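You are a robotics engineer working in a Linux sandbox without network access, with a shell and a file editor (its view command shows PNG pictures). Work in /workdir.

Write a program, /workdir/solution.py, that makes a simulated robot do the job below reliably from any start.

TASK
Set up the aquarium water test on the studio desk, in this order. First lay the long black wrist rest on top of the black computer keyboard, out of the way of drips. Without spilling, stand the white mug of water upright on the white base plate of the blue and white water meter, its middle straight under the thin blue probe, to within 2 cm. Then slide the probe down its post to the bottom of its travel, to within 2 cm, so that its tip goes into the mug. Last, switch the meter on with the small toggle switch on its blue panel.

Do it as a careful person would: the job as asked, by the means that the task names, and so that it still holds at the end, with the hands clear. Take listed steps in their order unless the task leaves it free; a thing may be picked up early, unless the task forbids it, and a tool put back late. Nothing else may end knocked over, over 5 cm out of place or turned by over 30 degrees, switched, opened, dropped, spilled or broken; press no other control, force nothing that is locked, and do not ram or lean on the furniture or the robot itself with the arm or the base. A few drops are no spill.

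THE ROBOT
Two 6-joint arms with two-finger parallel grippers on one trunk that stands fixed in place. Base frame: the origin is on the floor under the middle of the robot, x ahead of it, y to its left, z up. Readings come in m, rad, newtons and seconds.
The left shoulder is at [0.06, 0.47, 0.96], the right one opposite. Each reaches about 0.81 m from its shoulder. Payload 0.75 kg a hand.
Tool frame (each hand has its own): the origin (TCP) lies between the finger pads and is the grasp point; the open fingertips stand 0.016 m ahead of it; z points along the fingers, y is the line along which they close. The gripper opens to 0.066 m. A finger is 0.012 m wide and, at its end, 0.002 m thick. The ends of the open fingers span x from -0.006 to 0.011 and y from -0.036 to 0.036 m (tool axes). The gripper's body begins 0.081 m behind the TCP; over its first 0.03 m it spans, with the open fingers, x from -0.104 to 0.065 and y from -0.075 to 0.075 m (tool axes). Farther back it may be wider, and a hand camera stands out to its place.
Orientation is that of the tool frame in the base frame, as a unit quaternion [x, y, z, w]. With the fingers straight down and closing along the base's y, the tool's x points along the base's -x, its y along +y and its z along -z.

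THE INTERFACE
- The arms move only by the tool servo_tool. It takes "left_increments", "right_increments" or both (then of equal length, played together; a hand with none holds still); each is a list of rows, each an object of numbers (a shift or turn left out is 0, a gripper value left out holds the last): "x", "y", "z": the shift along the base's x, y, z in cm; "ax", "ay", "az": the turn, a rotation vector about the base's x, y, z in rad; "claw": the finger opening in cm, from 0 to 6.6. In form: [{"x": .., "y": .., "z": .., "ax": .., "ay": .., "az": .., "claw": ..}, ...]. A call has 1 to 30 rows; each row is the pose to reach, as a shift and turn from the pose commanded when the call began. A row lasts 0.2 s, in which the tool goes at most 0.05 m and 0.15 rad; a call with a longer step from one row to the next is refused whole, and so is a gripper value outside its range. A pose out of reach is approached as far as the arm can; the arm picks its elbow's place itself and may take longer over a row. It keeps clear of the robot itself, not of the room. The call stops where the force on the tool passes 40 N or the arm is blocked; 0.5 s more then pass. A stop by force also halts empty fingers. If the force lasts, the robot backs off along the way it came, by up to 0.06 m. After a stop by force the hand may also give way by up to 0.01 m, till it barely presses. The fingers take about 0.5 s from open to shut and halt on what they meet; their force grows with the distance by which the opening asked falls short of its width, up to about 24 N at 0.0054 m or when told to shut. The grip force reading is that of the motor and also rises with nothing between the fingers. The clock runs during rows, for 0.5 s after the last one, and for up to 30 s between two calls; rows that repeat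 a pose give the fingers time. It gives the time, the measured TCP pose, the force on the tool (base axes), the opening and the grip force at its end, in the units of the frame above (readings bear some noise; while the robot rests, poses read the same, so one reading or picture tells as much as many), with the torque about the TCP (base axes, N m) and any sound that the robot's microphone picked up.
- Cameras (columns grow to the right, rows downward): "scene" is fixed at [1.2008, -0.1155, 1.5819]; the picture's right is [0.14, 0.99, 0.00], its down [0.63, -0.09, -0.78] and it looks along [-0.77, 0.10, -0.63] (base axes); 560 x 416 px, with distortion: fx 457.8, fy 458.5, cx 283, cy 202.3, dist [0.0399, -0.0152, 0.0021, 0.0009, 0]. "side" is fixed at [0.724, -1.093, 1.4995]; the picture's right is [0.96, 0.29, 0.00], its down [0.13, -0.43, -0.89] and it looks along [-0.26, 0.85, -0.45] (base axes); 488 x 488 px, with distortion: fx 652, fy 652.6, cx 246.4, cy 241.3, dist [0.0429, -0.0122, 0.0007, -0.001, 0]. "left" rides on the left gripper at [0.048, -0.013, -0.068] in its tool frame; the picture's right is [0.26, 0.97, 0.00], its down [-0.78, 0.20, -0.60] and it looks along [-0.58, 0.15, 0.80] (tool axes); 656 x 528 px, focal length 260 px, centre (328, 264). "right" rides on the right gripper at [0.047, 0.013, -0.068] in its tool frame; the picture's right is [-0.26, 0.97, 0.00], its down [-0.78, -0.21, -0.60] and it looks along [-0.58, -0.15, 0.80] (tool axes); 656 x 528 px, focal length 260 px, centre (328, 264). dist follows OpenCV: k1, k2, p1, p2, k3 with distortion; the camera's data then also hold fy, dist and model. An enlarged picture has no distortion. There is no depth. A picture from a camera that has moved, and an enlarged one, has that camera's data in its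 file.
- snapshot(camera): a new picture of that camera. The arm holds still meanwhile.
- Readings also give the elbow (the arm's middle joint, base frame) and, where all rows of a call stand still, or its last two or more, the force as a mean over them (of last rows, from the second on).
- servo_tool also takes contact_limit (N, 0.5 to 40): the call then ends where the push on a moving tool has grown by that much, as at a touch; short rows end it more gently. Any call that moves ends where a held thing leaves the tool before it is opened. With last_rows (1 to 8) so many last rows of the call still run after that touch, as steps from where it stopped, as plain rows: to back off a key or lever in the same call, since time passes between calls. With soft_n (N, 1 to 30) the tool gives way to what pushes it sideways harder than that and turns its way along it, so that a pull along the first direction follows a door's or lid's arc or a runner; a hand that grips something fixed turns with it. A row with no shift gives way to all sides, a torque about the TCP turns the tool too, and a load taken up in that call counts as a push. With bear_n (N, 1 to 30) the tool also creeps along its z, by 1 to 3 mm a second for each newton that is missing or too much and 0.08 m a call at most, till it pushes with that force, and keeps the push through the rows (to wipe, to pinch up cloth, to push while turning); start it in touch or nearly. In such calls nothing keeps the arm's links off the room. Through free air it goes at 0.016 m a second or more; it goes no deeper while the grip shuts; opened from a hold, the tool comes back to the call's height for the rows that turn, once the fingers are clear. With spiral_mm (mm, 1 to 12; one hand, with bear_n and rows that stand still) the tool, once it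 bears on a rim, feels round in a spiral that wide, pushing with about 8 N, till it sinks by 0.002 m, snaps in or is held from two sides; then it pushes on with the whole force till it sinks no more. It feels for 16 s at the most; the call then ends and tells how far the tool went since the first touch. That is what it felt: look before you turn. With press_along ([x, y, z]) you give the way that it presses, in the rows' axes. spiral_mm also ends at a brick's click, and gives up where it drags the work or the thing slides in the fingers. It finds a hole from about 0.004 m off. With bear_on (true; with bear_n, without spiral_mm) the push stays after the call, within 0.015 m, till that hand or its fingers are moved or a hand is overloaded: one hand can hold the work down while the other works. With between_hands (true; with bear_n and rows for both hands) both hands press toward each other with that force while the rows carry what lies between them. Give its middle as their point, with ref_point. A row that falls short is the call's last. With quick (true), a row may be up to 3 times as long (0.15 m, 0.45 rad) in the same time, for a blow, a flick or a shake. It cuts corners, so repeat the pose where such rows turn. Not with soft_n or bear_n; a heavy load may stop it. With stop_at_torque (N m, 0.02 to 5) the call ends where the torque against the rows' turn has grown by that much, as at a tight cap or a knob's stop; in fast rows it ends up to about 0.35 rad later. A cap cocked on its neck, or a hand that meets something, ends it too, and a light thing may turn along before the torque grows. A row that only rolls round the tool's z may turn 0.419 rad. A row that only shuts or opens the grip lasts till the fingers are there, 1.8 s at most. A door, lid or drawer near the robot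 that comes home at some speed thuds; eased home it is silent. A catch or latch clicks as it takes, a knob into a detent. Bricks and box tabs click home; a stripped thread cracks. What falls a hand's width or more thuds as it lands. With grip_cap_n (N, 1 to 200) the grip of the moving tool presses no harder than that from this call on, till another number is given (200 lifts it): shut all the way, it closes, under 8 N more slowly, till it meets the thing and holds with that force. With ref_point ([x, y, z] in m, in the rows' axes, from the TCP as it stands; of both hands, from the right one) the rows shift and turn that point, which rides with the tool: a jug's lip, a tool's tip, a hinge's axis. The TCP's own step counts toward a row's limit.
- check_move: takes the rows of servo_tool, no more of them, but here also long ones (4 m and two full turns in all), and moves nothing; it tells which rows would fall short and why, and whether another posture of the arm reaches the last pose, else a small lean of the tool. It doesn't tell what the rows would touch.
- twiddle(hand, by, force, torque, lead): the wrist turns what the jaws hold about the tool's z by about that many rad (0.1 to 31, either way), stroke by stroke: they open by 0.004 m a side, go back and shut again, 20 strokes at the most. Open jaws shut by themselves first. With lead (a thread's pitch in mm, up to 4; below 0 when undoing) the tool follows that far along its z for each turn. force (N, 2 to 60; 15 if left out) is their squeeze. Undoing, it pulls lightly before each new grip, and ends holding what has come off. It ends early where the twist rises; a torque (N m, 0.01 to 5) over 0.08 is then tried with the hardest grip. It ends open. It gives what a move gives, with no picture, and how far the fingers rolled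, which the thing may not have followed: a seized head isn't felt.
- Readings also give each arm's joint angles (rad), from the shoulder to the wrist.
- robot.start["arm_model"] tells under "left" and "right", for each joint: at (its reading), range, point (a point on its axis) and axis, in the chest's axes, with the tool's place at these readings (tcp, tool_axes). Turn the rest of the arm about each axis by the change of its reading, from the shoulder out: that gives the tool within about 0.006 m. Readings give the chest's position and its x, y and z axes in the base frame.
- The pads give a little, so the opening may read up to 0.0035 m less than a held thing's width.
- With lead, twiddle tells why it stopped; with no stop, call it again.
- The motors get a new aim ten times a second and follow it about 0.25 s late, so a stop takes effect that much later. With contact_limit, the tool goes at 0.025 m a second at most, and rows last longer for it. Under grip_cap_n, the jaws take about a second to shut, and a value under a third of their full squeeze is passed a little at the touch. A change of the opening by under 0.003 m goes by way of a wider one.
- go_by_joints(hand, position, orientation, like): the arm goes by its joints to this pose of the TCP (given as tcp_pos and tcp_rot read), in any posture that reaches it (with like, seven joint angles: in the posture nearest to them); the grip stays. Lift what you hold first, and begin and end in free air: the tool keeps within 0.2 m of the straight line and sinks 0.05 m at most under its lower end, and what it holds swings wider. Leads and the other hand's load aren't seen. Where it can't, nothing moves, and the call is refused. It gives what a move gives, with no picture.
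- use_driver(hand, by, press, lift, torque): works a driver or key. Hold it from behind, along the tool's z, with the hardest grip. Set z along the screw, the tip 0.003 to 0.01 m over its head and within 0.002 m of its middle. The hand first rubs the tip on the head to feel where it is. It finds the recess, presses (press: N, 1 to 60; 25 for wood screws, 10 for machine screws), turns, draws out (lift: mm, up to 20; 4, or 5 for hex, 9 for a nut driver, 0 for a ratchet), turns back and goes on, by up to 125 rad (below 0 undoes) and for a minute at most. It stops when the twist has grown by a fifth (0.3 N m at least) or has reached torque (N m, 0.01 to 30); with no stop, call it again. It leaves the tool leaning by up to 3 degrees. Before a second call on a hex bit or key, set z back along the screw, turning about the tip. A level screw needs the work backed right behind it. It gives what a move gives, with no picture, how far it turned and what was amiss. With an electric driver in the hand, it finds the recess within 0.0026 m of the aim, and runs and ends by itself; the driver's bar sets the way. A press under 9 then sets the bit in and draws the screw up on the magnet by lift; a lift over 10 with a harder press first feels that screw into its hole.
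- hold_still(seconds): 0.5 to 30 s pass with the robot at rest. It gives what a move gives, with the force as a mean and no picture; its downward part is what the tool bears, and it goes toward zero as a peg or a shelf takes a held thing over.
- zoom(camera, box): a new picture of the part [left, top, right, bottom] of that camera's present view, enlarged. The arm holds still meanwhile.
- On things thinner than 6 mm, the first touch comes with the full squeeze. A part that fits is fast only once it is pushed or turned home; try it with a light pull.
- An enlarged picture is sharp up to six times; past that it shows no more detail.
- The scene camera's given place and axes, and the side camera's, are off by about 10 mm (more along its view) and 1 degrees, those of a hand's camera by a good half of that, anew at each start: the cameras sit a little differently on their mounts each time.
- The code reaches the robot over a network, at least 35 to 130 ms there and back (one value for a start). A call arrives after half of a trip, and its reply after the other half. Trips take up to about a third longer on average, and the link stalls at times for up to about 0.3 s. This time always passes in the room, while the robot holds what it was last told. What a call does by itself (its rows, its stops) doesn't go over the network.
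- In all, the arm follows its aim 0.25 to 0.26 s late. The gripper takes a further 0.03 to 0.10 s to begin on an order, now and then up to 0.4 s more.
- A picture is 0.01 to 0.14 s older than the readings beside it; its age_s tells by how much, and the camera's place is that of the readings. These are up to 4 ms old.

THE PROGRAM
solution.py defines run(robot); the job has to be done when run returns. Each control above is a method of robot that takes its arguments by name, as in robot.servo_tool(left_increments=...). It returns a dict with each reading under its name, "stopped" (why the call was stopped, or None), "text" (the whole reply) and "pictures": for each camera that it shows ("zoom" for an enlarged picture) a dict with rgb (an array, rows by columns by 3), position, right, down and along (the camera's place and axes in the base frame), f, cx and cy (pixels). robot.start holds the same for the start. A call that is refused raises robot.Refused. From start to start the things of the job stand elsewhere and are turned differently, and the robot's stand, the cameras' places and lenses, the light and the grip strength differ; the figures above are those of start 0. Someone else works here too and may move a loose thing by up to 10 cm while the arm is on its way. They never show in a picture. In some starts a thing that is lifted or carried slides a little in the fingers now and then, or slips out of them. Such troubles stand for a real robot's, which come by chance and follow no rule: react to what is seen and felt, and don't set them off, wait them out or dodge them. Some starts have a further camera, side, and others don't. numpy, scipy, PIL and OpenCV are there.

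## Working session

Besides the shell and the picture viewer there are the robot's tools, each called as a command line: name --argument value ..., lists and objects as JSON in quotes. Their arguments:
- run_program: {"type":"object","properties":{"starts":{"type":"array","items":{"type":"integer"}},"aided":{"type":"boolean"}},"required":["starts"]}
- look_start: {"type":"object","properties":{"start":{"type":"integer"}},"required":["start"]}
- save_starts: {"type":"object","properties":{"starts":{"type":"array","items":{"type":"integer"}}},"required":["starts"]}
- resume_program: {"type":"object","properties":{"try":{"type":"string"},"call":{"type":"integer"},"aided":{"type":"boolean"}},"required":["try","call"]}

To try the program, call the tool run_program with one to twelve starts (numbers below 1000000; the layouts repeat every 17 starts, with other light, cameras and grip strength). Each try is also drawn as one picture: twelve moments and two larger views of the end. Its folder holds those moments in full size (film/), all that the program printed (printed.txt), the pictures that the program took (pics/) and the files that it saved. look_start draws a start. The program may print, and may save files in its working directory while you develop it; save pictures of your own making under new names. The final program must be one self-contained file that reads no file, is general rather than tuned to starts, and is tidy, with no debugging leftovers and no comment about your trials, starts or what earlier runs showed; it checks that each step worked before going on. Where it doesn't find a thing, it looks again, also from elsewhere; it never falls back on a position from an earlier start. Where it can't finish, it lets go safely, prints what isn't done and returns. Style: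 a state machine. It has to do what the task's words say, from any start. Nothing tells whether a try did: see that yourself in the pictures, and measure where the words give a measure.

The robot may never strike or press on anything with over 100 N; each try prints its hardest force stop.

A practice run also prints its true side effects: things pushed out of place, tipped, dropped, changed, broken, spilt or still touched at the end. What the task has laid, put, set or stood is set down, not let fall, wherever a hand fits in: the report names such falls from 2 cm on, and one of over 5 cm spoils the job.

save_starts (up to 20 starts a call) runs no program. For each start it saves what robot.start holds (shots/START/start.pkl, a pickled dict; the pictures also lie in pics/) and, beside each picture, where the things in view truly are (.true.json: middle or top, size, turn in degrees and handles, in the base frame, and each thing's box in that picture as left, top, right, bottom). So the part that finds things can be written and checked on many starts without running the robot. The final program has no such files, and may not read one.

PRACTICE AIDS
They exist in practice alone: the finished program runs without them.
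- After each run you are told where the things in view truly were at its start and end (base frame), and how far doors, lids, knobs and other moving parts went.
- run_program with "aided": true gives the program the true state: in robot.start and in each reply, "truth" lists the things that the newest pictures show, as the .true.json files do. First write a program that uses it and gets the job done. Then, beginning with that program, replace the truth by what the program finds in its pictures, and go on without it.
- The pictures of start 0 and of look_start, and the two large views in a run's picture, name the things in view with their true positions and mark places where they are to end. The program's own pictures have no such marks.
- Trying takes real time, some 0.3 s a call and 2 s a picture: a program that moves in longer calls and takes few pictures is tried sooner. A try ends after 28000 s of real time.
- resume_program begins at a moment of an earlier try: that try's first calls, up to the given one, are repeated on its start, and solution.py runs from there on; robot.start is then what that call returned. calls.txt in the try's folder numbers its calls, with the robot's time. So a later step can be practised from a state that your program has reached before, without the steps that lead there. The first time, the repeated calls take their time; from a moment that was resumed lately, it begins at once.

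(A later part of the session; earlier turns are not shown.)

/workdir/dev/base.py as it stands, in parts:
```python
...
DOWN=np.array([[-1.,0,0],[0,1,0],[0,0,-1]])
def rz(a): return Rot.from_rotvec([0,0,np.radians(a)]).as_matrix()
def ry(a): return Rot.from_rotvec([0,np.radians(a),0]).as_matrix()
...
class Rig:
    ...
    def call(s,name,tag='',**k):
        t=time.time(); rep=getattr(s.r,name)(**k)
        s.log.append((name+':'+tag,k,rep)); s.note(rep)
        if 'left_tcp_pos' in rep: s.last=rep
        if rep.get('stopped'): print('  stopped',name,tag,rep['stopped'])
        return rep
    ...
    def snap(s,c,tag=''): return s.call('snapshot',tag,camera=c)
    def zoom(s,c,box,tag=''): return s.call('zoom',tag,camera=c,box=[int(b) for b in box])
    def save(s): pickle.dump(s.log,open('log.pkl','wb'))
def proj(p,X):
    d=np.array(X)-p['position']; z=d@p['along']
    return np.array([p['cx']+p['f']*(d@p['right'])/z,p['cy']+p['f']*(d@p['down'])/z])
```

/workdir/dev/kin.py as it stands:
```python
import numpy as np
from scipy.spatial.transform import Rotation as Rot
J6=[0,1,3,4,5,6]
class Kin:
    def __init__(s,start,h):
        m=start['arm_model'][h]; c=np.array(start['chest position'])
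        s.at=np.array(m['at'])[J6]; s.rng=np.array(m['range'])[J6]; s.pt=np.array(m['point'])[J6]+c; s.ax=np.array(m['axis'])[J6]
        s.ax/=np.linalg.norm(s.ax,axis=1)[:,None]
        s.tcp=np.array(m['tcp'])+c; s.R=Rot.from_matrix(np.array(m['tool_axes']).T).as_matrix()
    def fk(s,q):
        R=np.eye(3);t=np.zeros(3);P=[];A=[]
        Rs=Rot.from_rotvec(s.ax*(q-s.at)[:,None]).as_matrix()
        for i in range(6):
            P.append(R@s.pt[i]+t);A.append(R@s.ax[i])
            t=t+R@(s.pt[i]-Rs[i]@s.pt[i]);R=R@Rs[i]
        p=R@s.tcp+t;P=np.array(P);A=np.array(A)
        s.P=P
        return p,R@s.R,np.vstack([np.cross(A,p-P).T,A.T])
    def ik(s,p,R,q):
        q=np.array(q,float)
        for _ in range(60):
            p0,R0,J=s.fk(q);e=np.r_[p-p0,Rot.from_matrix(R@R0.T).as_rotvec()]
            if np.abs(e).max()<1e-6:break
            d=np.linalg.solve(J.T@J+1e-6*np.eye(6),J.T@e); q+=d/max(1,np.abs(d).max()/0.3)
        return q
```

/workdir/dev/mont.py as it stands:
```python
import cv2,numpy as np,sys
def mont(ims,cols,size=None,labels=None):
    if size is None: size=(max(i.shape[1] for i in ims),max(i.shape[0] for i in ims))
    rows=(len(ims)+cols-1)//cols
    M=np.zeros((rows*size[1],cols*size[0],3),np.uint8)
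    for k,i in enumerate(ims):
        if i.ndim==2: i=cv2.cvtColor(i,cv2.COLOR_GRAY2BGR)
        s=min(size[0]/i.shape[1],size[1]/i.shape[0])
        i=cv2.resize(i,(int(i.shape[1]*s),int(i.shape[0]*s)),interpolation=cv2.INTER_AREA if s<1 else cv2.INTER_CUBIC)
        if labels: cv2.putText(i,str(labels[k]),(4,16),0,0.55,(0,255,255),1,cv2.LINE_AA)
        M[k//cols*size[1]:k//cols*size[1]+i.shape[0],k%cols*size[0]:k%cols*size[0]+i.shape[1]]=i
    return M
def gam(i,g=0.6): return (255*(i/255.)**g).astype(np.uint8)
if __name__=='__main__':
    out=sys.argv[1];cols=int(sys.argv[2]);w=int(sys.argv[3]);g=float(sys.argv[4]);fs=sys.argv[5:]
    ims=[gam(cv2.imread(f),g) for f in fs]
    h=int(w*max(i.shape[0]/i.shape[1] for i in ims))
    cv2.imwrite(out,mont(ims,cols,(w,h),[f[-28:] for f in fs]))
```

```bash
cd /workdir; python3 - <<'E'
import pickle
L=pickle.load(open('runs/002_start0/log.pkl','rb'))
seen=set()
for i,(n,k,r) in enumerate(L):
    for l in r['text'].split('\n'):
        if not l.startswith(('left_','right_','chest','t:')) and l[:25] not in seen: print(i,n,l[:400]); seen.add(l[:25])
print([ (i,r['left_joint angles']) for i,(n,k,r) in enumerate(L) if 'left_increments' in k][-2:])
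print(list(L[-1][2]),list(L[-2][2]))
E
```

```text
1 zoom: 2.32 times; it has an f, cx and cy of its own
2 zoom: 5.95 times; it has an f, cx and cy of its own
3 zoom: 4.61 times; it has an f, cx and cy of its own
4 zoom: 3.78 times; it has an f, cx and cy of its own
5 zoom: 2.72 times; it has an f, cx and cy of its own
6 zoom: 6.99 times; it has an f, cx and cy of its own
7 zoom: 5.43 times; it has an f, cx and cy of its own
8 zoom: 4.44 times; it has an f, cx and cy of its own
9 servo_tool: left joints allow a turn about the tool's z of: [3.316, -2.618]
10 snapshot: taken
27 servo_tool: left hand out of reach, approached as far as the arm can: row 11 (row 11: joint 5 at its end (1 is at the shoulder); short by 0.004 m and 0.052 rad)
29 servo_tool: right joints allow a turn about the tool's z of: [2.618, -3.316]
35 zoom: 2.03 times; it has an f, cx and cy of its own
[(26, [0.276, 0.272, 0.0, 1.318, 0.005, 1.599, 1.848]), (27, [0.192, 0.616, 0.0, 0.588, 0.204, 2.182, 0.913])]
['stopped', 'text', 'taken', 'truth', 'pictures'] ['stopped', 'text', 't', 'left_tcp_pos', 'left_tcp_rot', 'left_contact_force', 'left_ft_torque', 'left_gripper_width', 'left_gripper_force', 'left_joint angles', 'left_elbow', 'right_tcp_pos', 'right_tcp_rot', 'right_contact_force', 'right_ft_torque', 'right_gripper_width', 'right_gripper_force', 'right_joint angles', 'right_elbow', "right joints allow a turn about the tool's z of", 'chest position', 'chest axes', 'truth', 'pictures']
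```

```bash
cd /workdir; cat dev/base.py dev/kin.py > solution.py; cat >> solution.py <<'E'
def run(robot):
    g=Rig(robot); st=robot.start; rng=np.random.default_rng(1)
    K={h:Kin(st,h) for h in('left','right')}
    C={h:[np.array(st[h+'_tcp_pos']),Rot.from_quat(st[h+'_tcp_rot']).as_matrix()] for h in K}
    Q=lambda h:np.array(g.last[h+'_joint angles'])[J6]
    QC={h:K[h].ik(*C[h],Q(h)) for h in K}
    def goq(h,q,n=None,hold=0,claw=None,tag=''):
        q0=QC[h]; p0,R0,_=K[h].fk(q0); p1,R1,_=K[h].fk(q)
        if n is None: n=int(min(30-hold,max(1,np.ceil(np.abs(q-q0).max()/0.08),np.ceil(np.linalg.norm(p1-p0)/0.025),np.ceil(Rot.from_matrix(R1@R0.T).magnitude()/0.1))))
        rows=[]
        for i in list(range(1,n+1))+[n]*hold:
            p,R,_=K[h].fk(q0+(q-q0)*i/n); r=dict(zip('xyz',map(float,(p-p0)*100))); r.update(zip(('ax','ay','az'),map(float,Rot.from_matrix(R@R0.T).as_rotvec())))
            if claw is not None:r['claw']=claw
            rows.append(r)
        g.call('servo_tool',tag,**{h+'_increments':rows}); QC[h]=q
    def go(h,p,R,**k): goq(h,K[h].ik(np.array(p),R,QC[h]),**k)
    try:
        S=np.array(g.truth['water meter sample stand']['top'])
        for c in ('scene','side'):
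            u=proj(st['pictures'][c],np.array(st['right_tcp_pos'])+[0.02,0,0.08]); h=75 if c=='scene' else 90
            g.zoom(c,[max(0,u[0]-h),max(0,u[1]-h),u[0]+h,u[1]+h])
        go('left',[0.45,0.3,0.98],rz(90)@DOWN); q0=QC['left'].copy()
        for c in ('scene','side'):
            u=proj(st['pictures'][c],[0.45,0.3,1.06]); h=60 if c=='scene' else 70
            g.zoom(c,[max(0,u[0]-h),max(0,u[1]-h),u[0]+h,u[1]+h])
        for i in range(70):
            d=rng.normal(size=6)*rng.choice([0.005,0.015,0.05]); q=QC['left']+d-0.3*(QC['left']-q0)*(np.abs(QC['left']-q0)>0.06)
            goq('left',q,hold=int(rng.choice([0,0,3])))
            if i%10==0: g.call('hold_still',seconds=1.5)
        go('left',[0.3,0.47,1.16],DOWN)
        for p,R in [([-0.2,-0.05,0.3],DOWN),([-0.16,-0.05,0.2],DOWN),([-0.16,-0.05,0.3],DOWN),([-0.16,-0.05,0.24],DOWN),([-0.16,0.02,0.24],DOWN),([-0.16,-0.05,0.24],DOWN),([-0.16,-0.1,0.24],rz(30)@DOWN),([-0.16,-0.05,0.2],ry(-20)@DOWN),
                    ([-0.12,-0.16,0.16],rz(45)@DOWN),([-0.08,-0.2,0.16],rz(70)@DOWN),([-0.08,-0.22,0.22],rz(90)@DOWN),([-0.16,-0.05,0.24],DOWN),([-0.16,0.1,0.2],rz(-40)@DOWN),([-0.08,0.16,0.22],rz(-70)@DOWN),([-0.16,0.08,0.24],rz(-30)@DOWN),([-0.16,-0.05,0.24],DOWN)]:
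            go('right',S+p,R); g.snap('right')
    finally: g.save()
E
```

```text
(no output)
```

run_program --starts '[4]' --aided true

```text
start 4: the program ran to its end; ended at 143 s after 115 calls; force stops 0; side effects: none; picture: runs/003_start4/film.png
truly, at the start (base frame, m): wrist rest middle [0.42, 0.36, 0.798], turned -87.0 degrees; computer keyboard middle [0.575, 0.322, 0.801], turned -89.0 degrees; mug middle [0.398, -0.026, 0.837], turned -90.0 degrees; water meter sample stand top [0.52, -0.246, 0.802], turned -90.0 degrees; water meter probe middle [0.548, -0.246, 1.03], slid to 0.0011 (shut 0.0, open 0.103); water meter power switch middle [0.499, -0.336, 0.854], turned to -0.0 degrees (shut 0.0, open 50.0); computer keyboard space bar key middle [0.519, 0.396, 0.806], slid to -0.0 (shut 0.0, open 0.002); water meter read button middle [0.505, -0.383, 0.845], slid to -0.0 (shut 0.0, open 0.002); stage piano a sharp one key middle [0.327, 0.462, 0.736], turned to -0.0 degrees (shut 0.0, open 3.0); stage piano g sharp one key middle [0.327, 0.488, 0.736], turned to -0.0 degrees (shut 0.0, open 3.0); computer keyboard z key middle [0.539, 0.504, 0.806], slid to -0.0 (shut 0.0, open 0.002); stage piano f sharp one key middle [0.327, 0.515, 0.736], turned to -0.0 degrees (shut 0.0, open 3.0); stage piano c sharp two key middle [0.327, 0.42, 0.736], turned to -0.0 degrees (shut 0.0, open 3.0); stage piano a sharp five key middle [0.327, -0.199, 0.736], turned to -0.0 degrees (shut 0.0, open 3.0); stage piano g sharp five key middle [0.327, -0.173, 0.736], turned to -0.0 degrees (shut 0.0, open 3.0); stage piano c sharp six key middle [0.327, -0.241, 0.736], turned to -0.0 degrees (shut 0.0, open 3.0)
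truly, at the end (base frame, m): wrist rest middle [0.42, 0.36, 0.798], turned -87.0 degrees; computer keyboard middle [0.575, 0.322, 0.801], turned -89.0 degrees; mug middle [0.398, -0.026, 0.837], turned -90.0 degrees; water meter sample stand top [0.52, -0.246, 0.802], turned -90.0 degrees; water meter probe middle [0.548, -0.246, 1.03], slid to 0.0011 (shut 0.0, open 0.103); water meter power switch middle [0.499, -0.336, 0.854], turned to -0.0 degrees (shut 0.0, open 50.0); water meter read button middle [0.505, -0.383, 0.845], slid to -0.0 (shut 0.0, open 0.002); water meter middle [0.535, -0.301, 0.931], turned -90.0 degrees; stage piano f sharp six key middle [0.327, -0.311, 0.736], turned to -0.0 degrees (shut 0.0, open 3.0); stage piano d sharp six key middle [0.327, -0.269, 0.736], turned to -0.0 degrees (shut 0.0, open 3.0); stage piano g sharp six key middle [0.327, -0.338, 0.736], turned to -0.0 degrees (shut 0.0, open 3.0); stage piano c sharp six key middle [0.327, -0.241, 0.736], turned to -0.0 degrees (shut 0.0, open 3.0); stage piano a sharp six key middle [0.327, -0.364, 0.736], turned to -0.0 degrees (shut 0.0, open 3.0); stage piano f six key middle [0.29, -0.3, 0.728], turned to -0.0 degrees (shut 0.0, open 3.0); stage piano e six key middle [0.291, -0.281, 0.728], turned to -0.0 degrees (shut 0.0, open 3.0); stage piano g six key middle [0.289, -0.325, 0.728], turned to -0.0 degrees (shut 0.0, open 3.0)
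truly, parts that move: water meter probe slides from 0 (shut) to 103 (open) mm: 1.1 at the start, 1.1 to 1.1 on the way, 1.1 at the end; water meter power switch turns from 0 (shut) to 50 (open) degrees: -0 at the start, -0 to -0 on the way, -0 at the end; computer keyboard space bar key slides from 0 (shut) to 2 (open) mm: -0 at the start, -0 to -0 on the way, -0 at the end; water meter read button slides from 0 (shut) to 2 (open) mm: -0 at the start, -0 to -0 on the way, -0 at the end; stage piano a sharp one key turns from 0 (shut) to 3 (open) degrees: -0 at the start, -0 to -0 on the way, -0 at the end; stage piano g sharp one key turns from 0 (shut) to 3 (open) degrees: -0 at the start, -0 to -0 on the way, -0 at the end; computer keyboard z key slides from 0 (shut) to 2 (open) mm: -0 at the start, -0 to -0 on the way, -0 at the end; stage piano f sharp one key turns from 0 (shut) to 3 (open) degrees: -0 at the start, -0 to -0 on the way, -0 at the end
```

```bash
cd /workdir; cat > dev/plot.py <<'E'
import cv2,numpy as np
def scatter(series,size=(420,300),title='',line=False):
    im=np.full((size[1],size[0],3),255,np.uint8)
    X=np.concatenate([np.asarray(s[0],float) for s in series]);Y=np.concatenate([np.asarray(s[1],float) for s in series])
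    x0,x1,y0,y1=X.min(),X.max()+1e-9,Y.min(),Y.max()+1e-9
    f=lambda x,y:(int(45+(x-x0)/(x1-x0)*(size[0]-55)),int(size[1]-20-(y-y0)/(y1-y0)*(size[1]-40)))
    if x0<0<x1: cv2.line(im,f(0,y0),f(0,y1),(200,200,200))
    if y0<0<y1: cv2.line(im,f(x0,0),f(x1,0),(200,200,200))
    for s,c in zip(series,[(200,0,0),(0,0,220),(0,150,0),(0,140,220),(160,0,160),(0,0,0)]*9):
        P=[f(x,y) for x,y in zip(*s)]
        for p in P: cv2.circle(im,p,2,c,-1)
        if line: cv2.polylines(im,[np.array(P)],False,c,1,cv2.LINE_AA)
    for t,p in ((f'{y1:.3g}',(0,22)),(f'{y0:.3g}',(0,size[1]-20)),(f'{x0:.3g}',(45,size[1]-5)),(f'{x1:.3g}',(size[0]-50,size[1]-5)),(title,(100,13))): cv2.putText(im,t,p,0,0.42,(0,0,0),1,cv2.LINE_AA)
    return im
E
cat > dev/an2.py <<'E'
import sys,pickle; sys.path.insert(0,'dev')
from kin import *; from plot import *; from mont import mont
np.set_printoptions(precision=2,suppress=True,linewidth=200)
L=pickle.load(open(sys.argv[1]+'/log.pkl','rb')); st=L[0][2]
h='left'
K=Kin(st,h); pc=np.array(st[h+'_tcp_pos']); Rc=Rot.from_quat(st[h+'_tcp_rot']).as_matrix(); qp=np.array(st[h+'_joint angles'])[J6]; qcp=qp
D=[]
for n,k,r in L[1:]:
    if h+'_increments' in k:
        row=k[h+'_increments'][-1]
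        pc=pc+np.array([row[a] for a in 'xyz'])/100; Rc=Rot.from_rotvec([row[a] for a in('ax','ay','az')]).as_matrix()@Rc
    elif not n.startswith('hold'): continue
    q=np.array(r[h+'_joint angles'])[J6]; p,R,J=K.fk(q); qc=K.ik(pc,Rc,q)
    tau=J.T@np.r_[r[h+'_contact_force'],r[h+'_ft_torque']]
    D.append([q-qp,qc-q,tau,qc-qcp,q,qc]); qp=q;qcp=qc
D=np.array(D)[1:-2]
ims=[scatter([(D[:,0,j]*1e3,D[:,1,j]*1e3)],(300,240),title=f'j{j+1} dq vs qc-q') for j in range(6)]+[scatter([(D[:,2,j],D[:,1,j]*1e3)],(300,240),title=f'j{j+1} tau vs qc-q') for j in range(6)]
ims2=[scatter([(range(len(D)),D[:,4,j]*1e3),(range(len(D)),D[:,5,j]*1e3)],(900,240),title=f'j{j+1}',line=True) for j in (0,1,2,4)]
cv2.imwrite('dev/m1.png',np.vstack([mont(ims,6),mont(ims2,2)]))
E
python3 dev/an2.py runs/003_start4; python3 dev/mont.py dev/m2.png 4 450 0.55 runs/003_start4/pics/*zoom.png
```

```text
(no output)
```

View /workdir/dev/m1.png

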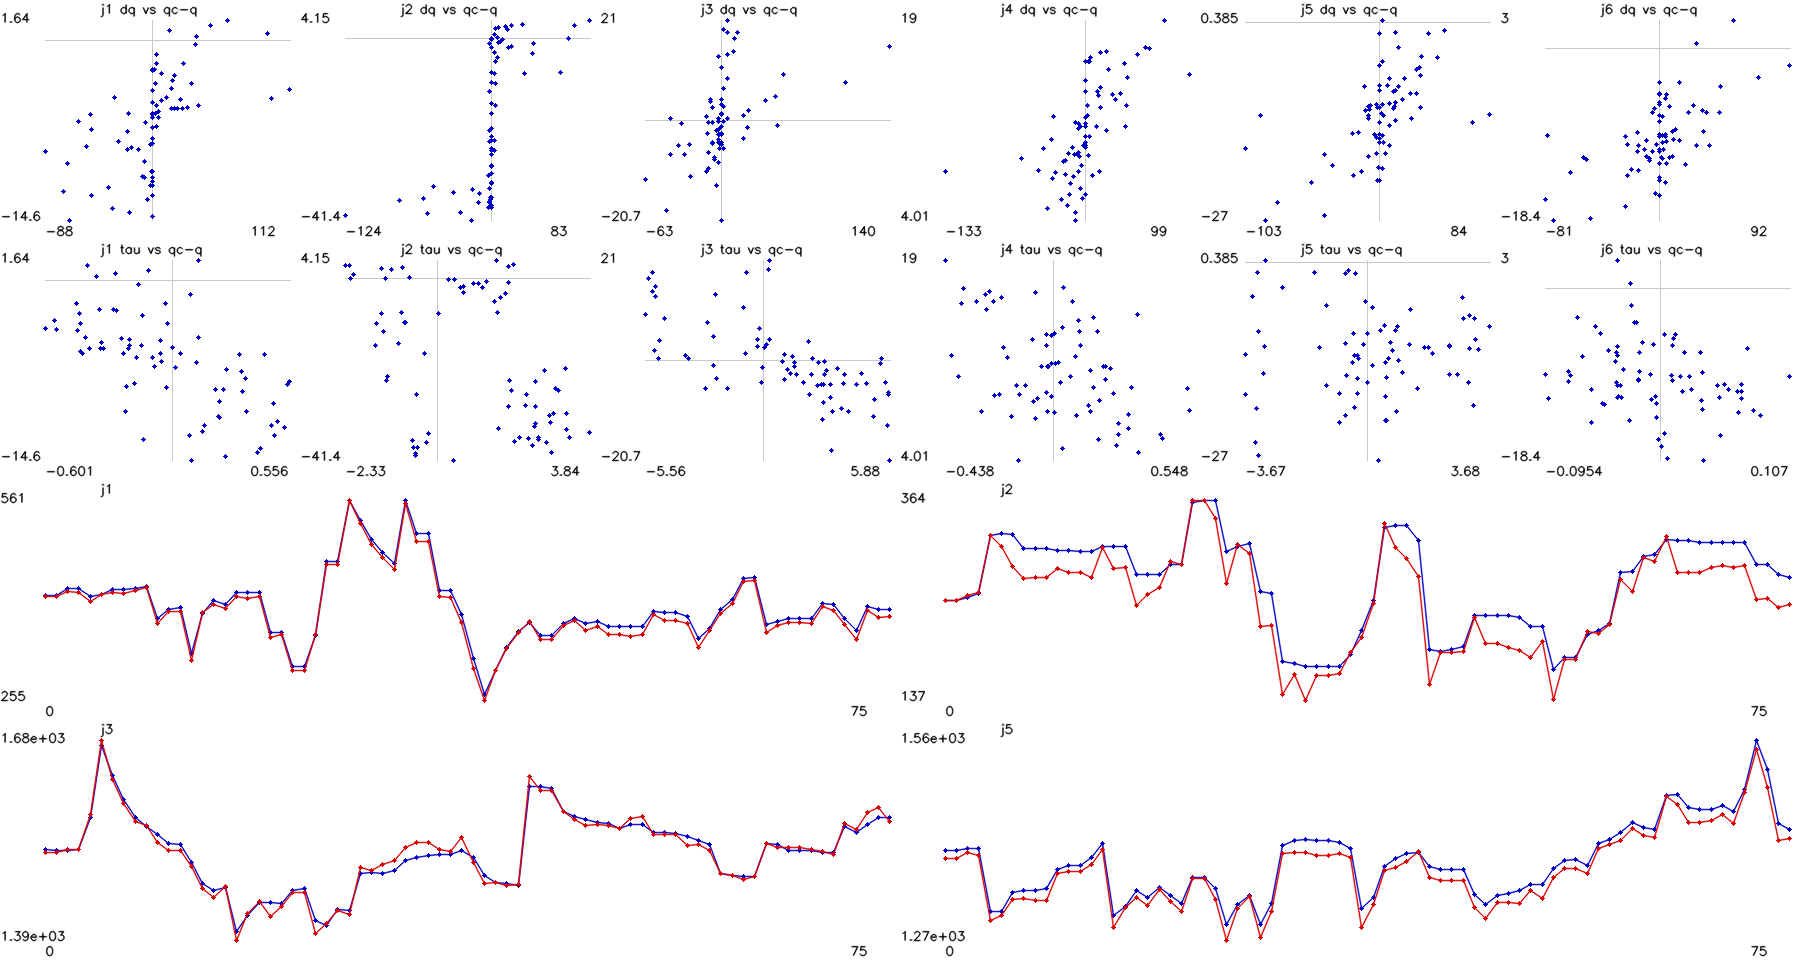

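View /workdir/dev/m2.png

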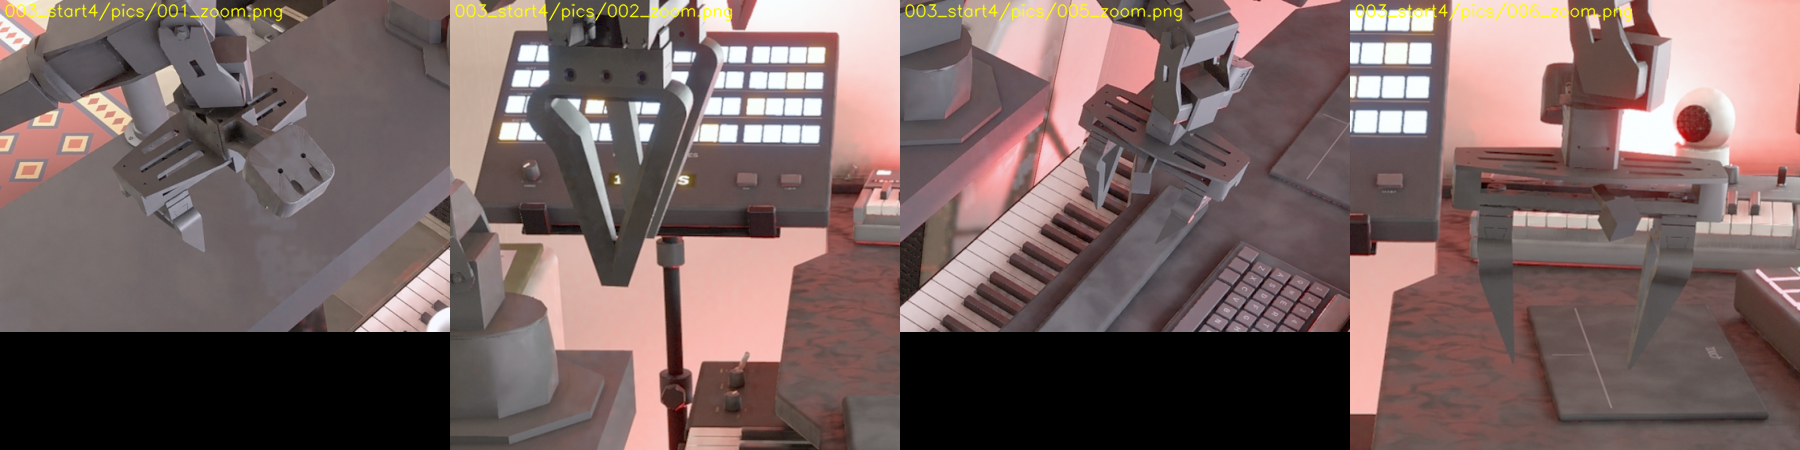

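```bash
cd /workdir; cat > dev/vis.py <<'E'
import numpy as np,cv2,pickle
from scipy.spatial.transform import Rotation as Rot
np.set_printoptions(precision=4,suppress=True,linewidth=200)
class Cam:
    def __init__(s,p):
        s.rgb=p['rgb'];s.c=np.array(p['position'],float);s.R=Rot.from_matrix(np.array([p['right'],p['down'],p['along']]).T).as_matrix();s.f=p['f'];s.pp=np.array([p['cx'],p['cy']])
    def proj(s,X):
        d=(np.asarray(X)-s.c)@s.R
        return d[...,:2]/d[...,2:]*s.f+s.pp
    def hit(s,u,z):
        u=np.asarray(u,float);d=np.concatenate([(u-s.pp)/s.f,np.ones(u.shape[:-1]+(1,))],-1)@s.R.T
        return s.c+d*((z-s.c[2])/d[...,2:])
    def top(s,x0,x1,y0,y1,z,res):
        X,Y=np.meshgrid(np.arange(x1,x0,-res),np.arange(y1,y0,-res),indexing='ij')
        u=s.proj(np.stack([X,Y,X*0+z],-1)).astype(np.float32)
        return cv2.remap(s.rgb,u[...,0],u[...,1],cv2.INTER_CUBIC)
def pics(run):
    L=pickle.load(open(run+'/log.pkl','rb'));out=[];last=None
    for n,k,r in L:
        if 'left_tcp_pos' in r:last=r
        for c,p in r.get('pictures',{}).items(): out.append(dict(name=n,cam=k.get('camera',c),zoom=c=='zoom',p=p,read=last,truth={t['name']:t for t in r.get('truth',[])}))
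    return out
E
cat > dev/an3.py <<'E'
import sys; sys.path.insert(0,'dev')
from vis import *; from mont import *
P=[p for p in pics('runs/002_start0') if p['zoom']]
S=np.array([0.57,-0.296,0.802]); ims=[]
for i,z in ((0,0.802),(0,0.842),(4,0.842)):
    c=Cam(P[i]['p']); im=c.top(S[0]-0.11,S[0]+0.13,S[1]-0.2,S[1]+0.1,z,0.0005)[...,::-1].copy()
    for k in range(0,600,40): cv2.line(im,(k,0),(k,8),(0,255,255)); cv2.putText(im,str(int(100-k/2)),(k,20),0,0.33,(0,255,255))
    for k in range(20,480,40): cv2.line(im,(0,k),(8,k),(0,255,255)); cv2.putText(im,str(int(130-k/2)),(10,k),0,0.33,(0,255,255))
    ims.append(im)
cv2.imwrite('dev/m1.png',mont(ims,3))
E
python3 dev/an3.py
```

```text
(no output)
```

View /workdir/dev/m1.png

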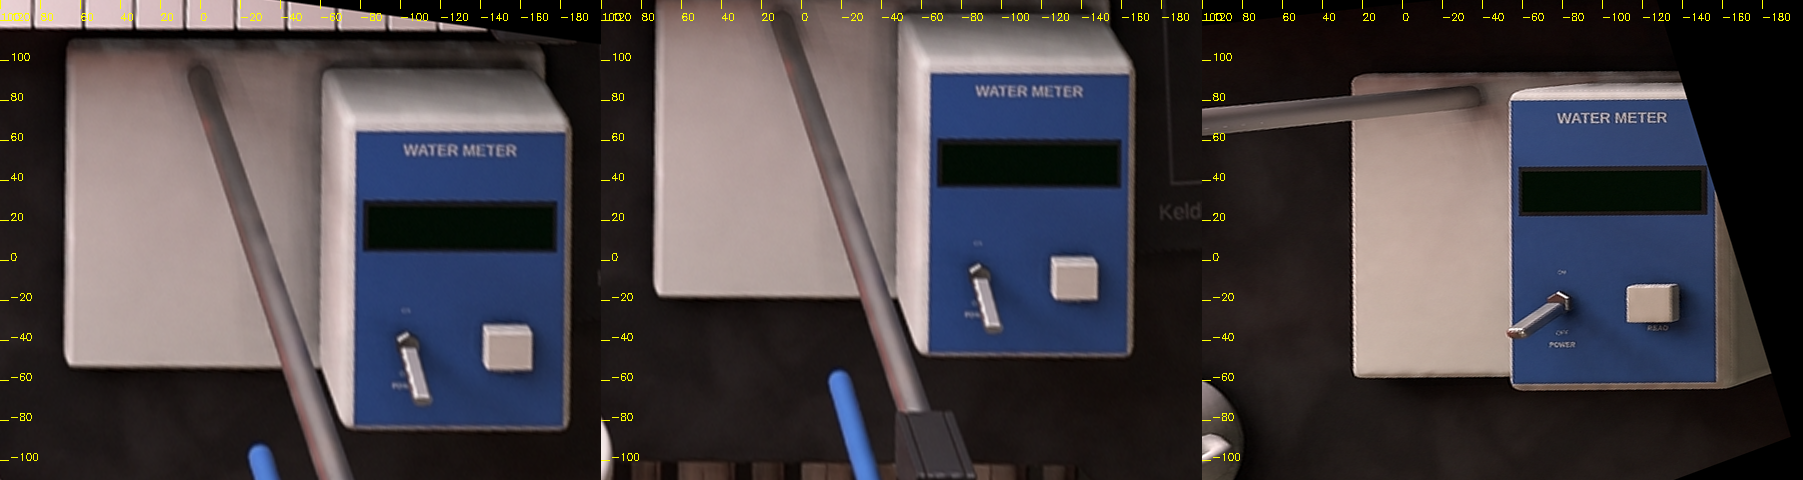

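```bash
cd /workdir; cat > dev/an4.py <<'E'
import sys; sys.path.insert(0,'dev')
from vis import *; from mont import *
from scipy.optimize import least_squares
def samp(img,u):
    sh=u.shape[:-1];u=u.reshape(-1,sh[-1],2).astype(np.float32)
    return cv2.remap(img,u[...,0],u[...,1],cv2.INTER_LINEAR,borderMode=cv2.BORDER_CONSTANT,borderValue=np.nan).reshape(sh)
def chans(rgb):
    f=cv2.GaussianBlur(rgb.astype(np.float32),(0,0),0.7)
    return dict(g=f.mean(2),b=f[...,2]-f[...,0],B=f[...,2].copy(),r=f[...,0].copy())
D0=dict(px0=-.055,px1=.085,py0=-.165,py1=-.065,pz=.04,dx0=.028,dx1=.052,dy0=-.161,dy1=-.069,postx=.08,postr=.006,prr=.005,tip=.125,gx=0,gy=0.)
def model(D,c):
    E=[]
    def seg(a,b,ch,pol,n=14):
        a,b=np.array(a),np.array(b);t=np.linspace(.08,.92,n)[:,None]
        E.append((a+(b-a)*t,np.tile((b-a)/np.linalg.norm(b-a),(n,1)),ch,pol))
    def rect(x0,x1,y0,y1,z,ch,pol):
        C=[(x0,y0,z),(x1,y0,z),(x1,y1,z),(x0,y1,z)]
        for i in range(4): seg(C[i],C[(i+1)%4],ch,pol)
    rect(D['px0'],D['px1'],D['py0'],D['py1'],D['pz'],'b',1)
    rect(D['dx0'],D['dx1'],D['dy0'],D['dy1'],D['pz']+.0005,'B',-1)
    lo=-.010; hi=-.001
    seg((-.065-D['gx'],.065,lo if c[0]<-.065 else hi),(-.065-D['gx'],-.175 if c[0]<-.065 else -.06,lo if c[0]<-.065 else hi),'g',1,20)
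    seg((.095,.065+D['gy'],lo if c[1]>.065 else hi),(-.065,.065+D['gy'],lo if c[1]>.065 else hi),'g',1)
    seg((.095,-.03,lo if c[0]>.095 else hi),(.095,.065,lo if c[0]>.095 else hi),'g',1,10)
    v=-c[:2]/np.linalg.norm(c[:2]);n=np.array([-v[1],v[0]])*D['prr']
    seg((*n,D['tip']),(*n,.22),'b',-1); seg((*-n,.22),(*-n,D['tip']),'b',-1)
    return E
def fit(cam,S,x,D,reaches,tcp):
    ch=chans(cam.rgb)
    def pr(P,x):
        R=Rot.from_rotvec(x[:3]).as_matrix()
        d=(P+S-(tcp+x[3:6]+R@(cam.c-tcp)))@(R@cam.R); return d[:,:2]/d[:,2:]*cam.f+cam.pp
    cc=lambda x:tcp+x[3:6]+Rot.from_rotvec(x[:3]).apply(cam.c-tcp)-S
    for reach in reaches:
        U=[];N=[];W=[]
        for P,T,c,pol in model(D,cc(x)):
            u=pr(P,x);t=pr(P+T*1e-3,x)-u;t/=np.linalg.norm(t,axis=1)[:,None];n=np.c_[t[:,1],-t[:,0]]
            o=np.arange(-reach-1,reach+1.1,.5);v=samp(ch[c],u[:,None]+n[:,None]*o[:,None]);g=np.nan_to_num(pol*(v[:,2:]-v[:,:-2]));o=o[1:-1]
            k=np.clip(g.argmax(1),1,len(o)-2);i=np.arange(len(k));a,b,c_=g[i,k-1],g[i,k],g[i,k+1]
            off=o[k]+.25*np.clip((a-c_)/np.minimum(a-2*b+c_,-1e-6),-2,2)
            U.append(u+n*off[:,None]);N.append(n);W.append((b>5)*1.)
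        U,N,W=map(np.concatenate,(U,N,W));c0=cc(x)
        def res(x,D=D,U=U,N=N,W=W,c0=c0): return ((pr(np.concatenate([e[0] for e in model(D,c0)]),x)-U)*N).sum(1)*W
        x=least_squares(lambda x:np.r_[res(x),x[:3]/.1,x[3:]/.02],x,loss='cauchy',f_scale=max(.4,reach/6)).x
    return x,res,pr(np.concatenate([e[0] for e in model(D,c0)]),x),U,W
def init(cam,S,tcp):
    f=cam.rgb.astype(float);m=((f[...,2]-f[...,0])>0.25*f[...,2]+8)&(f[...,2]>f[...,1])
    m=cv2.morphologyEx(m.astype(np.uint8),cv2.MORPH_OPEN,np.ones((3,3)));m=cv2.morphologyEx(m,cv2.MORPH_CLOSE,np.ones((5,5)))
    n,lab,st,ce=cv2.connectedComponentsWithStats(m);X=S+[.015,-.115,.04];u=cam.proj(X)
    k=1+np.argmax(st[1:,4]*(np.linalg.norm(ce[1:]-u,axis=1)<70))
    ys,xs=np.nonzero(lab==k);H=cam.hit(np.c_[xs,ys],X[2]);Y=(H.min(0)+H.max(0))/2
    a=(Y-cam.c)/np.linalg.norm(Y-cam.c);b=(X-cam.c)/np.linalg.norm(X-cam.c)
    return np.r_[np.cross(a,b),0,0,0]
if __name__=='__main__':
    A=[]
    for run,S in (('runs/003_start4',[.52,-.246,.802]),('runs/002_start0',[.57,-.296,.802])):
        S=np.array(S)
        for p in [p for p in pics(run) if p['cam']=='right' and not p['zoom']][:17 if '003' in run else 5]:
            cam=Cam(p['p']);tcp=np.array(p['read']['right_tcp_pos']);A.append([cam,S,init(cam,S,tcp),tcp,p])
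    D=dict(D0)
    for it in range(2):
        R=[];ims=[]
        for a in A:
            cam,S,x,tcp,p=a;x,res,u,U,W=fit(cam,S,x,D,(12,8,5,3,2) if it==0 else (3,2),tcp);a[2]=x;R.append(res)
            im=gam(cam.rgb[...,::-1],.7).copy();im=cv2.resize(im,None,fx=2,fy=2)
            for q,w in zip(u,W): cv2.circle(im,tuple((q*2+.5).round().astype(int)),2,(0,255,0) if w else(0,0,255),-1)
            ims.append(im[:800,200:1100])
            Rt=Rot.from_quat(p['read']['right_tcp_rot']).as_matrix();r=res(x)
            if it: print('w base',np.degrees(x[:3]).round(1),'w tool',np.degrees(Rt.T@x[:3]).round(1),'dp',(x[3:]*1e3).round(1),'dp tool',(Rt.T@x[3:]*1e3).round(1),'inl',((np.abs(r)<.7)&(W>0)).sum())
        keys=[k for k in D if k not in('postx','postr','tip','px0','py1')]
        def allres(v):
            DD=dict(D);DD.update(zip(keys,v[:len(keys)]));return np.concatenate([r(v[len(keys)+6*i:len(keys)+6*i+6],DD) for i,r in enumerate(R)]+[(v[:len(keys)]-[D0[k] for k in keys])/.002])
        if it==0:
            v=least_squares(allres,np.r_[[D[k] for k in keys],np.concatenate([a[2] for a in A])],loss='cauchy',f_scale=.4,max_nfev=6,x_scale=1e-3).x
            D.update(zip(keys,v));print({k:round(float(x)*1e3,1) for k,x in D.items()})
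    cv2.imwrite('dev/m1.png',mont(ims[:18:2]+ims[-3:],4,(450,400)))
E
time python3 dev/an4.py
```

```text
{'px0': -55.0, 'px1': 84.8, 'py0': -164.8, 'py1': -65.0, 'pz': 40.2, 'dx0': 29.4, 'dx1': 50.0, 'dy0': -159.9, 'dy1': -65.6, 'postx': 80.0, 'postr': 6.0, 'prr': 4.9, 'tip': 125.0, 'gx': 0.0, 'gy': 0.2}
w base [-0.4  1.7 -1.9] w tool [0.4 1.7 1.9] dp [-11.6  -1.2  -5.1] dp tool [11.5 -1.2  5.1] inl 151
w base [ 0.4  2.4 -2.2] w tool [-0.4  2.5  2.2] dp [-7.9 -0.3  0.4] dp tool [ 7.9 -0.3 -0.2] inl 148
w base [ 0.5  2.4 -2.5] w tool [-0.5  2.4  2.5] dp [-7.   1.1 -0.7] dp tool [7.  1.1 0.7] inl 148
w base [ 0.7  2.3 -2. ] w tool [-0.7  2.3  2. ] dp [-9.  -1.8 -0.2] dp tool [ 9.1 -1.7  0.2] inl 144
w base [ 0.5  2.4 -2.4] w tool [-0.5  2.4  2.4] dp [-7.8  0.5  0.4] dp tool [ 7.8  0.5 -0.4] inl 144
w base [ 0.3  2.3 -2.4] w tool [-0.3  2.3  2.4] dp [-7.9 -0.4 -1.1] dp tool [ 7.9 -0.4  1.1] inl 150
w base [ 0.5  2.4 -2.4] w tool [-0.5  2.4  2.4] dp [-7.3  1.  -0.1] dp tool [7.3 1.  0.2] inl 150
w base [ 0.   2.3 -2.6] w tool [-1.2  1.9  2.6] dp [-7.1 -0.2 -0.1] dp tool [6.2 3.3 0.3] inl 160
w base [ 1.1  2.5 -3. ] w tool [-0.1  2.5  3.2] dp [-5.4  0.5 -2.7] dp tool [6.  0.6 0.8] inl 155
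w base [-0.1  2.  -2.8] w tool [-1.4  1.5  2.8] dp [-6.  -0.3 -0.7] dp tool [4.5 4.  0.7] inl 132
w base [-0.2  1.5 -2.8] w tool [-1.3  0.6  2.8] dp [-4.4 -2.5 -1.5] dp tool [3.9 3.2 1.5] inl 110
w base [-0.3  1.2 -2.6] w tool [-1.2  0.1  2.7] dp [-3.4 -3.  -1.1] dp tool [3.1 3.3 1.3] inl 101
w base [ 0.6  2.4 -2.4] w tool [-0.6  2.4  2.4] dp [-7.5  0.1 -0. ] dp tool [7.5 0.1 0.1] inl 145
w base [ 0.6  2.  -2.6] w tool [0.9 2.  2.5] dp [-5.4  3.5 -1.6] dp tool [ 6.4 -0.8  1.6] inl 146
w base [ 2.5  2.3 -3.2] w tool [1.3 3.2 3.1] dp [-52.4 128.   -7.1] dp tool [138.3  -4.5   4.7] inl 26
w base [ 0.4  2.2 -2.5] w tool [0.7 2.2 2.5] dp [-6.3  3.  -1.1] dp tool [ 6.9 -0.5  1.1] inl 153
w base [ 0.5  2.4 -2.5] w tool [-0.5  2.4  2.4] dp [-7.4  0.9 -0.1] dp tool [7.4 0.9 0.2] inl 144
w base [-0.9 -3.8 -2.5] w tool [ 0.9 -3.8  2.5] dp [ 8.  -4.1 -8.4] dp tool [-8.1 -4.   8.4] inl 160
w base [-2.2 -2.5 -2. ] w tool [ 2.2 -2.5  2. ] dp [ 8.5 -6.2 -5.7] dp tool [-8.5 -6.3  5.7] inl 157
w base [-2.3 -2.1 -0.9] w tool [ 2.3 -2.1  0.9] dp [ 8.8 -6.4 -5.6] dp tool [-8.8 -6.4  5.5] inl 158
w base [-2.3 -1.6 -0.3] w tool [ 2.3 -1.6  0.3] dp [ 8.5 -5.9 -5.2] dp tool [-8.5 -5.8  5.2] inl 119
w base [-0.4 -2.8  0.3] w tool [ 0.2 -2.8 -0.5] dp [11.2  0.9  2.2] dp tool [-10.9   0.9   3.5] inl 150
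real	0m6.412s
user	0m6.939s
sys	0m0.362s
```

View /workdir/dev/m1.png

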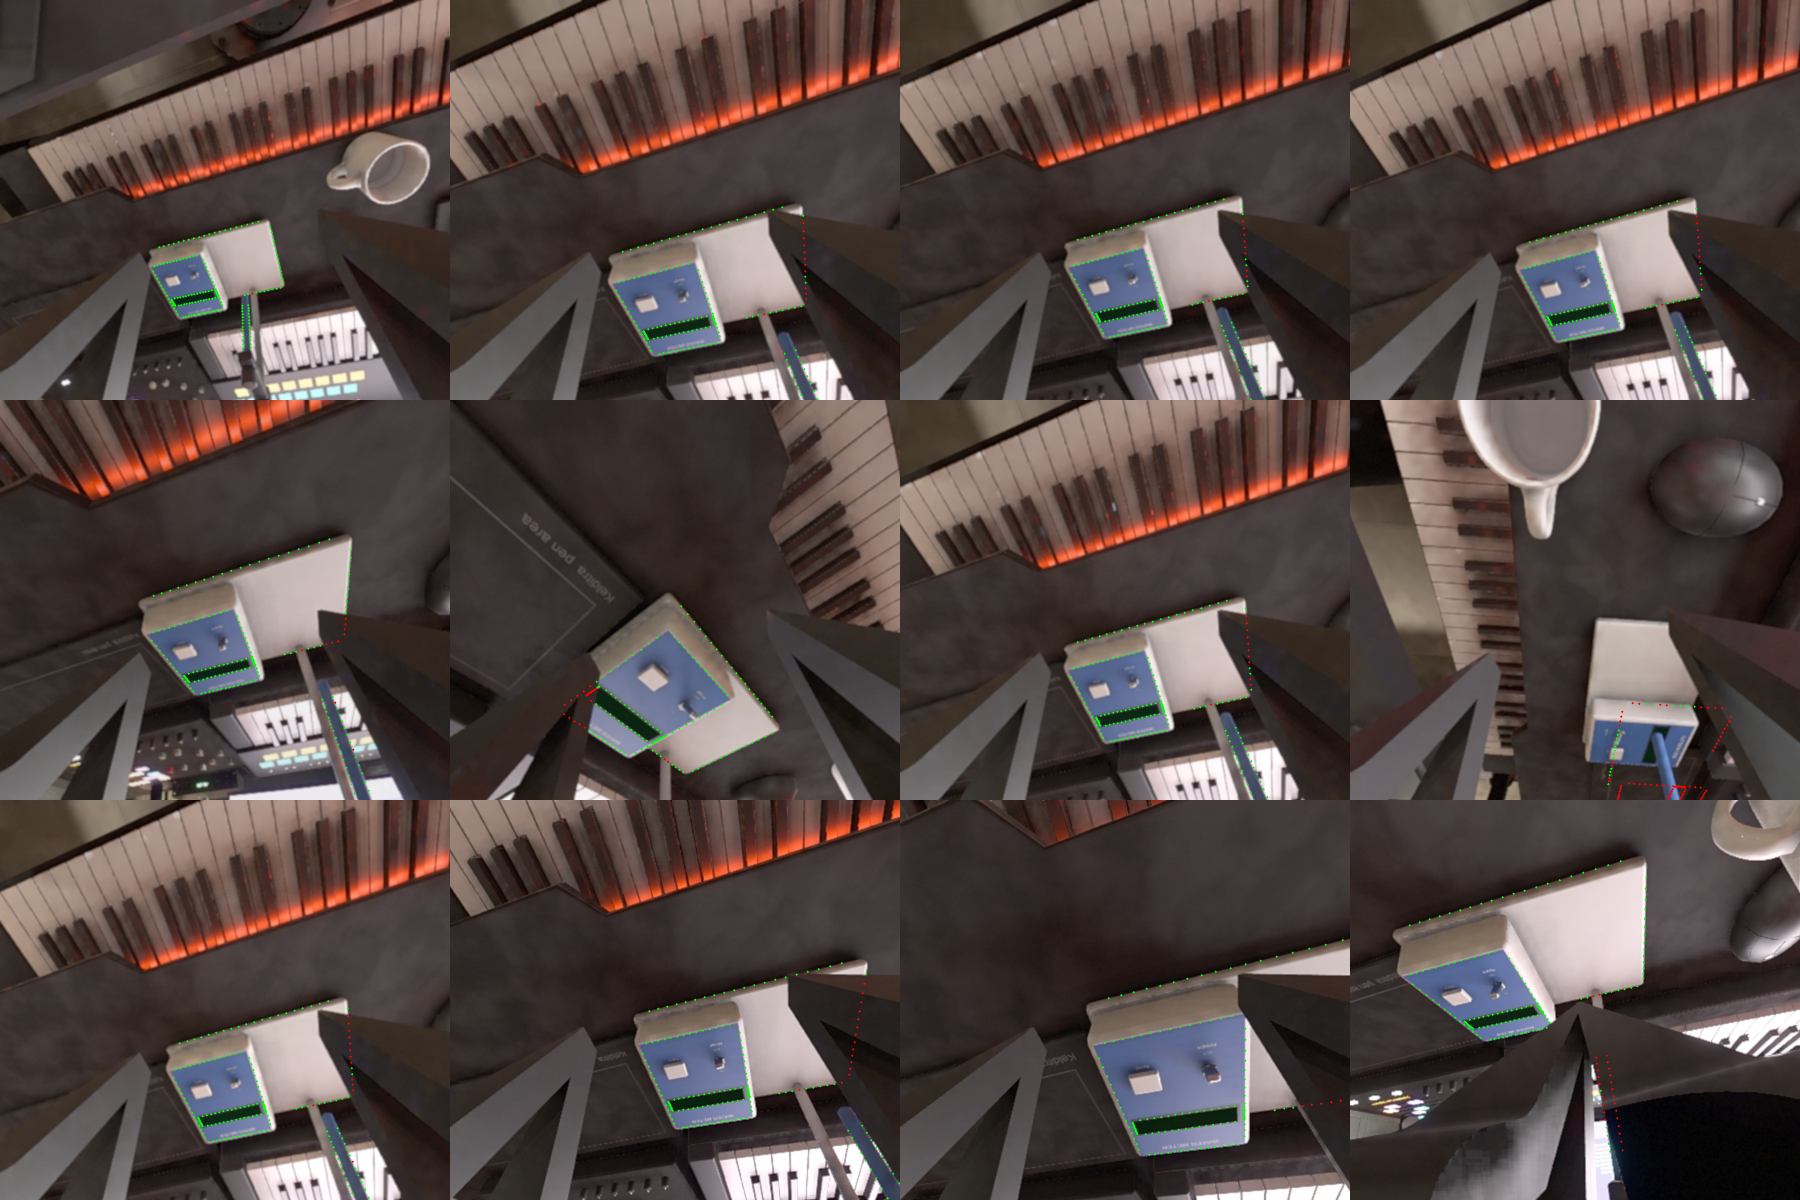

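```bash
cd /workdir; cat > dev/an5.py <<'E'
import sys; sys.path.insert(0,'dev')
from vis import *; from mont import *
ims=[]
for run,h in(('runs/003_start4','right'),('runs/002_start0','left')):
    P=[p for p in pics(run) if p['cam']==h and not p['zoom']]
    A=np.array([p['p']['rgb'] for p in P]).astype(np.float32).mean(3)
    G=[]
    for a in A:
        l=np.log(cv2.GaussianBlur(a,(0,0),.8)+10);gx=cv2.Sobel(l,cv2.CV_32F,1,0);gy=cv2.Sobel(l,cv2.CV_32F,0,1);G.append(np.minimum(np.hypot(gx,gy),.8))
    im=np.clip(np.median(G,0)*400,0,255).astype(np.uint8);im=cv2.cvtColor(cv2.resize(im,None,fx=1.4,fy=1.4,interpolation=cv2.INTER_CUBIC),cv2.COLOR_GRAY2BGR)
    p=P[0];cam=Cam(p['p']);tcp=np.array(p['read'][h+'_tcp_pos']);R=Rot.from_quat(p['read'][h+'_tcp_rot']).as_matrix()
    print((cam.c-tcp)@R,R.T@cam.R)
    for s in(1,-1):
        for f in (lambda d:(.006+.36*d,s*.034,.016-d),lambda d:(-.006-.36*d,s*.034,.016-d),lambda d:(.006+.36*d,s*(.036+.26*d),.016-d)):
            for d in np.arange(0,.061,.005):
                u=cam.proj(tcp+R@np.array(f(d)));cv2.circle(im,tuple(((u+.5)*1.4-.5).round().astype(int)),2,(0,255,0),-1)
    ims.append(im[180:])
cv2.imwrite('dev/m1.png',mont(ims,2))
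import glob
for s in range(17):
    d=pickle.load(open(f'shots/{s}/start.pkl','rb'));o=[]
    for h in('left','right'):
        cam=Cam(d['pictures'][h]);tcp=np.array(d[h+'_tcp_pos']);R=Rot.from_quat(d[h+'_tcp_rot']).as_matrix();o+=[((cam.c-tcp)@R*1e3).round(0),(R.T@cam.R[:,2]).round(2)]
    print(s,*o)
E
python3 dev/an5.py
```

```text
[ 0.0466  0.0118 -0.0679] [[-0.2562 -0.7748 -0.578 ]
 [ 0.9666 -0.2056 -0.1528]
 [-0.0004 -0.5979  0.8016]]
[ 0.0478 -0.0127 -0.0676] [[ 0.2547 -0.7762 -0.5768]
 [ 0.967   0.2044  0.1519]
 [ 0.0001 -0.5965  0.8026]]
0 [ 48. -13. -68.] [-0.58  0.15  0.8 ] [ 49.  13. -68.] [-0.58 -0.15  0.8 ]
1 [ 48. -13. -68.] [-0.58  0.15  0.8 ] [ 49.  12. -68.] [-0.58 -0.15  0.8 ]
2 [ 47. -12. -68.] [-0.58  0.15  0.8 ] [ 46.  13. -68.] [-0.58 -0.15  0.8 ]
3 [ 44. -12. -63.] [-0.58  0.15  0.8 ] [ 46.  12. -68.] [-0.58 -0.15  0.8 ]
4 [ 47. -13. -68.] [-0.58  0.15  0.8 ] [ 47.  12. -68.] [-0.58 -0.15  0.8 ]
5 [ 47. -12. -68.] [-0.58  0.15  0.8 ] [ 46.  13. -68.] [-0.58 -0.15  0.8 ]
6 [ 47. -13. -68.] [-0.58  0.15  0.8 ] [ 48.  11. -68.] [-0.58 -0.15  0.8 ]
7 [ 48. -13. -68.] [-0.58  0.15  0.8 ] [ 48.  12. -68.] [-0.58 -0.15  0.8 ]
8 [ 48. -12. -68.] [-0.58  0.15  0.8 ] [ 47.  14. -68.] [-0.58 -0.15  0.8 ]
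9 [ 47. -12. -68.] [-0.57  0.15  0.8 ] [ 47.  14. -68.] [-0.58 -0.15  0.8 ]
10 [ 48. -12. -68.] [-0.58  0.15  0.8 ] [ 47.  13. -68.] [-0.57 -0.15  0.8 ]
11 [ 48. -12. -68.] [-0.57  0.15  0.8 ] [ 47.  13. -68.] [-0.58 -0.15  0.8 ]
12 [ 47. -12. -68.] [-0.58  0.15  0.8 ] [ 46.  12. -68.] [-0.58 -0.15  0.8 ]
13 [ 48. -13. -67.] [-0.58  0.15  0.8 ] [ 48.  14. -68.] [-0.57 -0.15  0.8 ]
14 [ 48. -12. -68.] [-0.58  0.15  0.8 ] [ 48.  14. -68.] [-0.58 -0.15  0.8 ]
15 [ 47. -12. -68.] [-0.58  0.15  0.8 ] [ 47.  12. -68.] [-0.58 -0.15  0.8 ]
16 [ 48. -13. -68.] [-0.58  0.15  0.8 ] [ 48.  14. -68.] [-0.58 -0.15  0.8 ]
```

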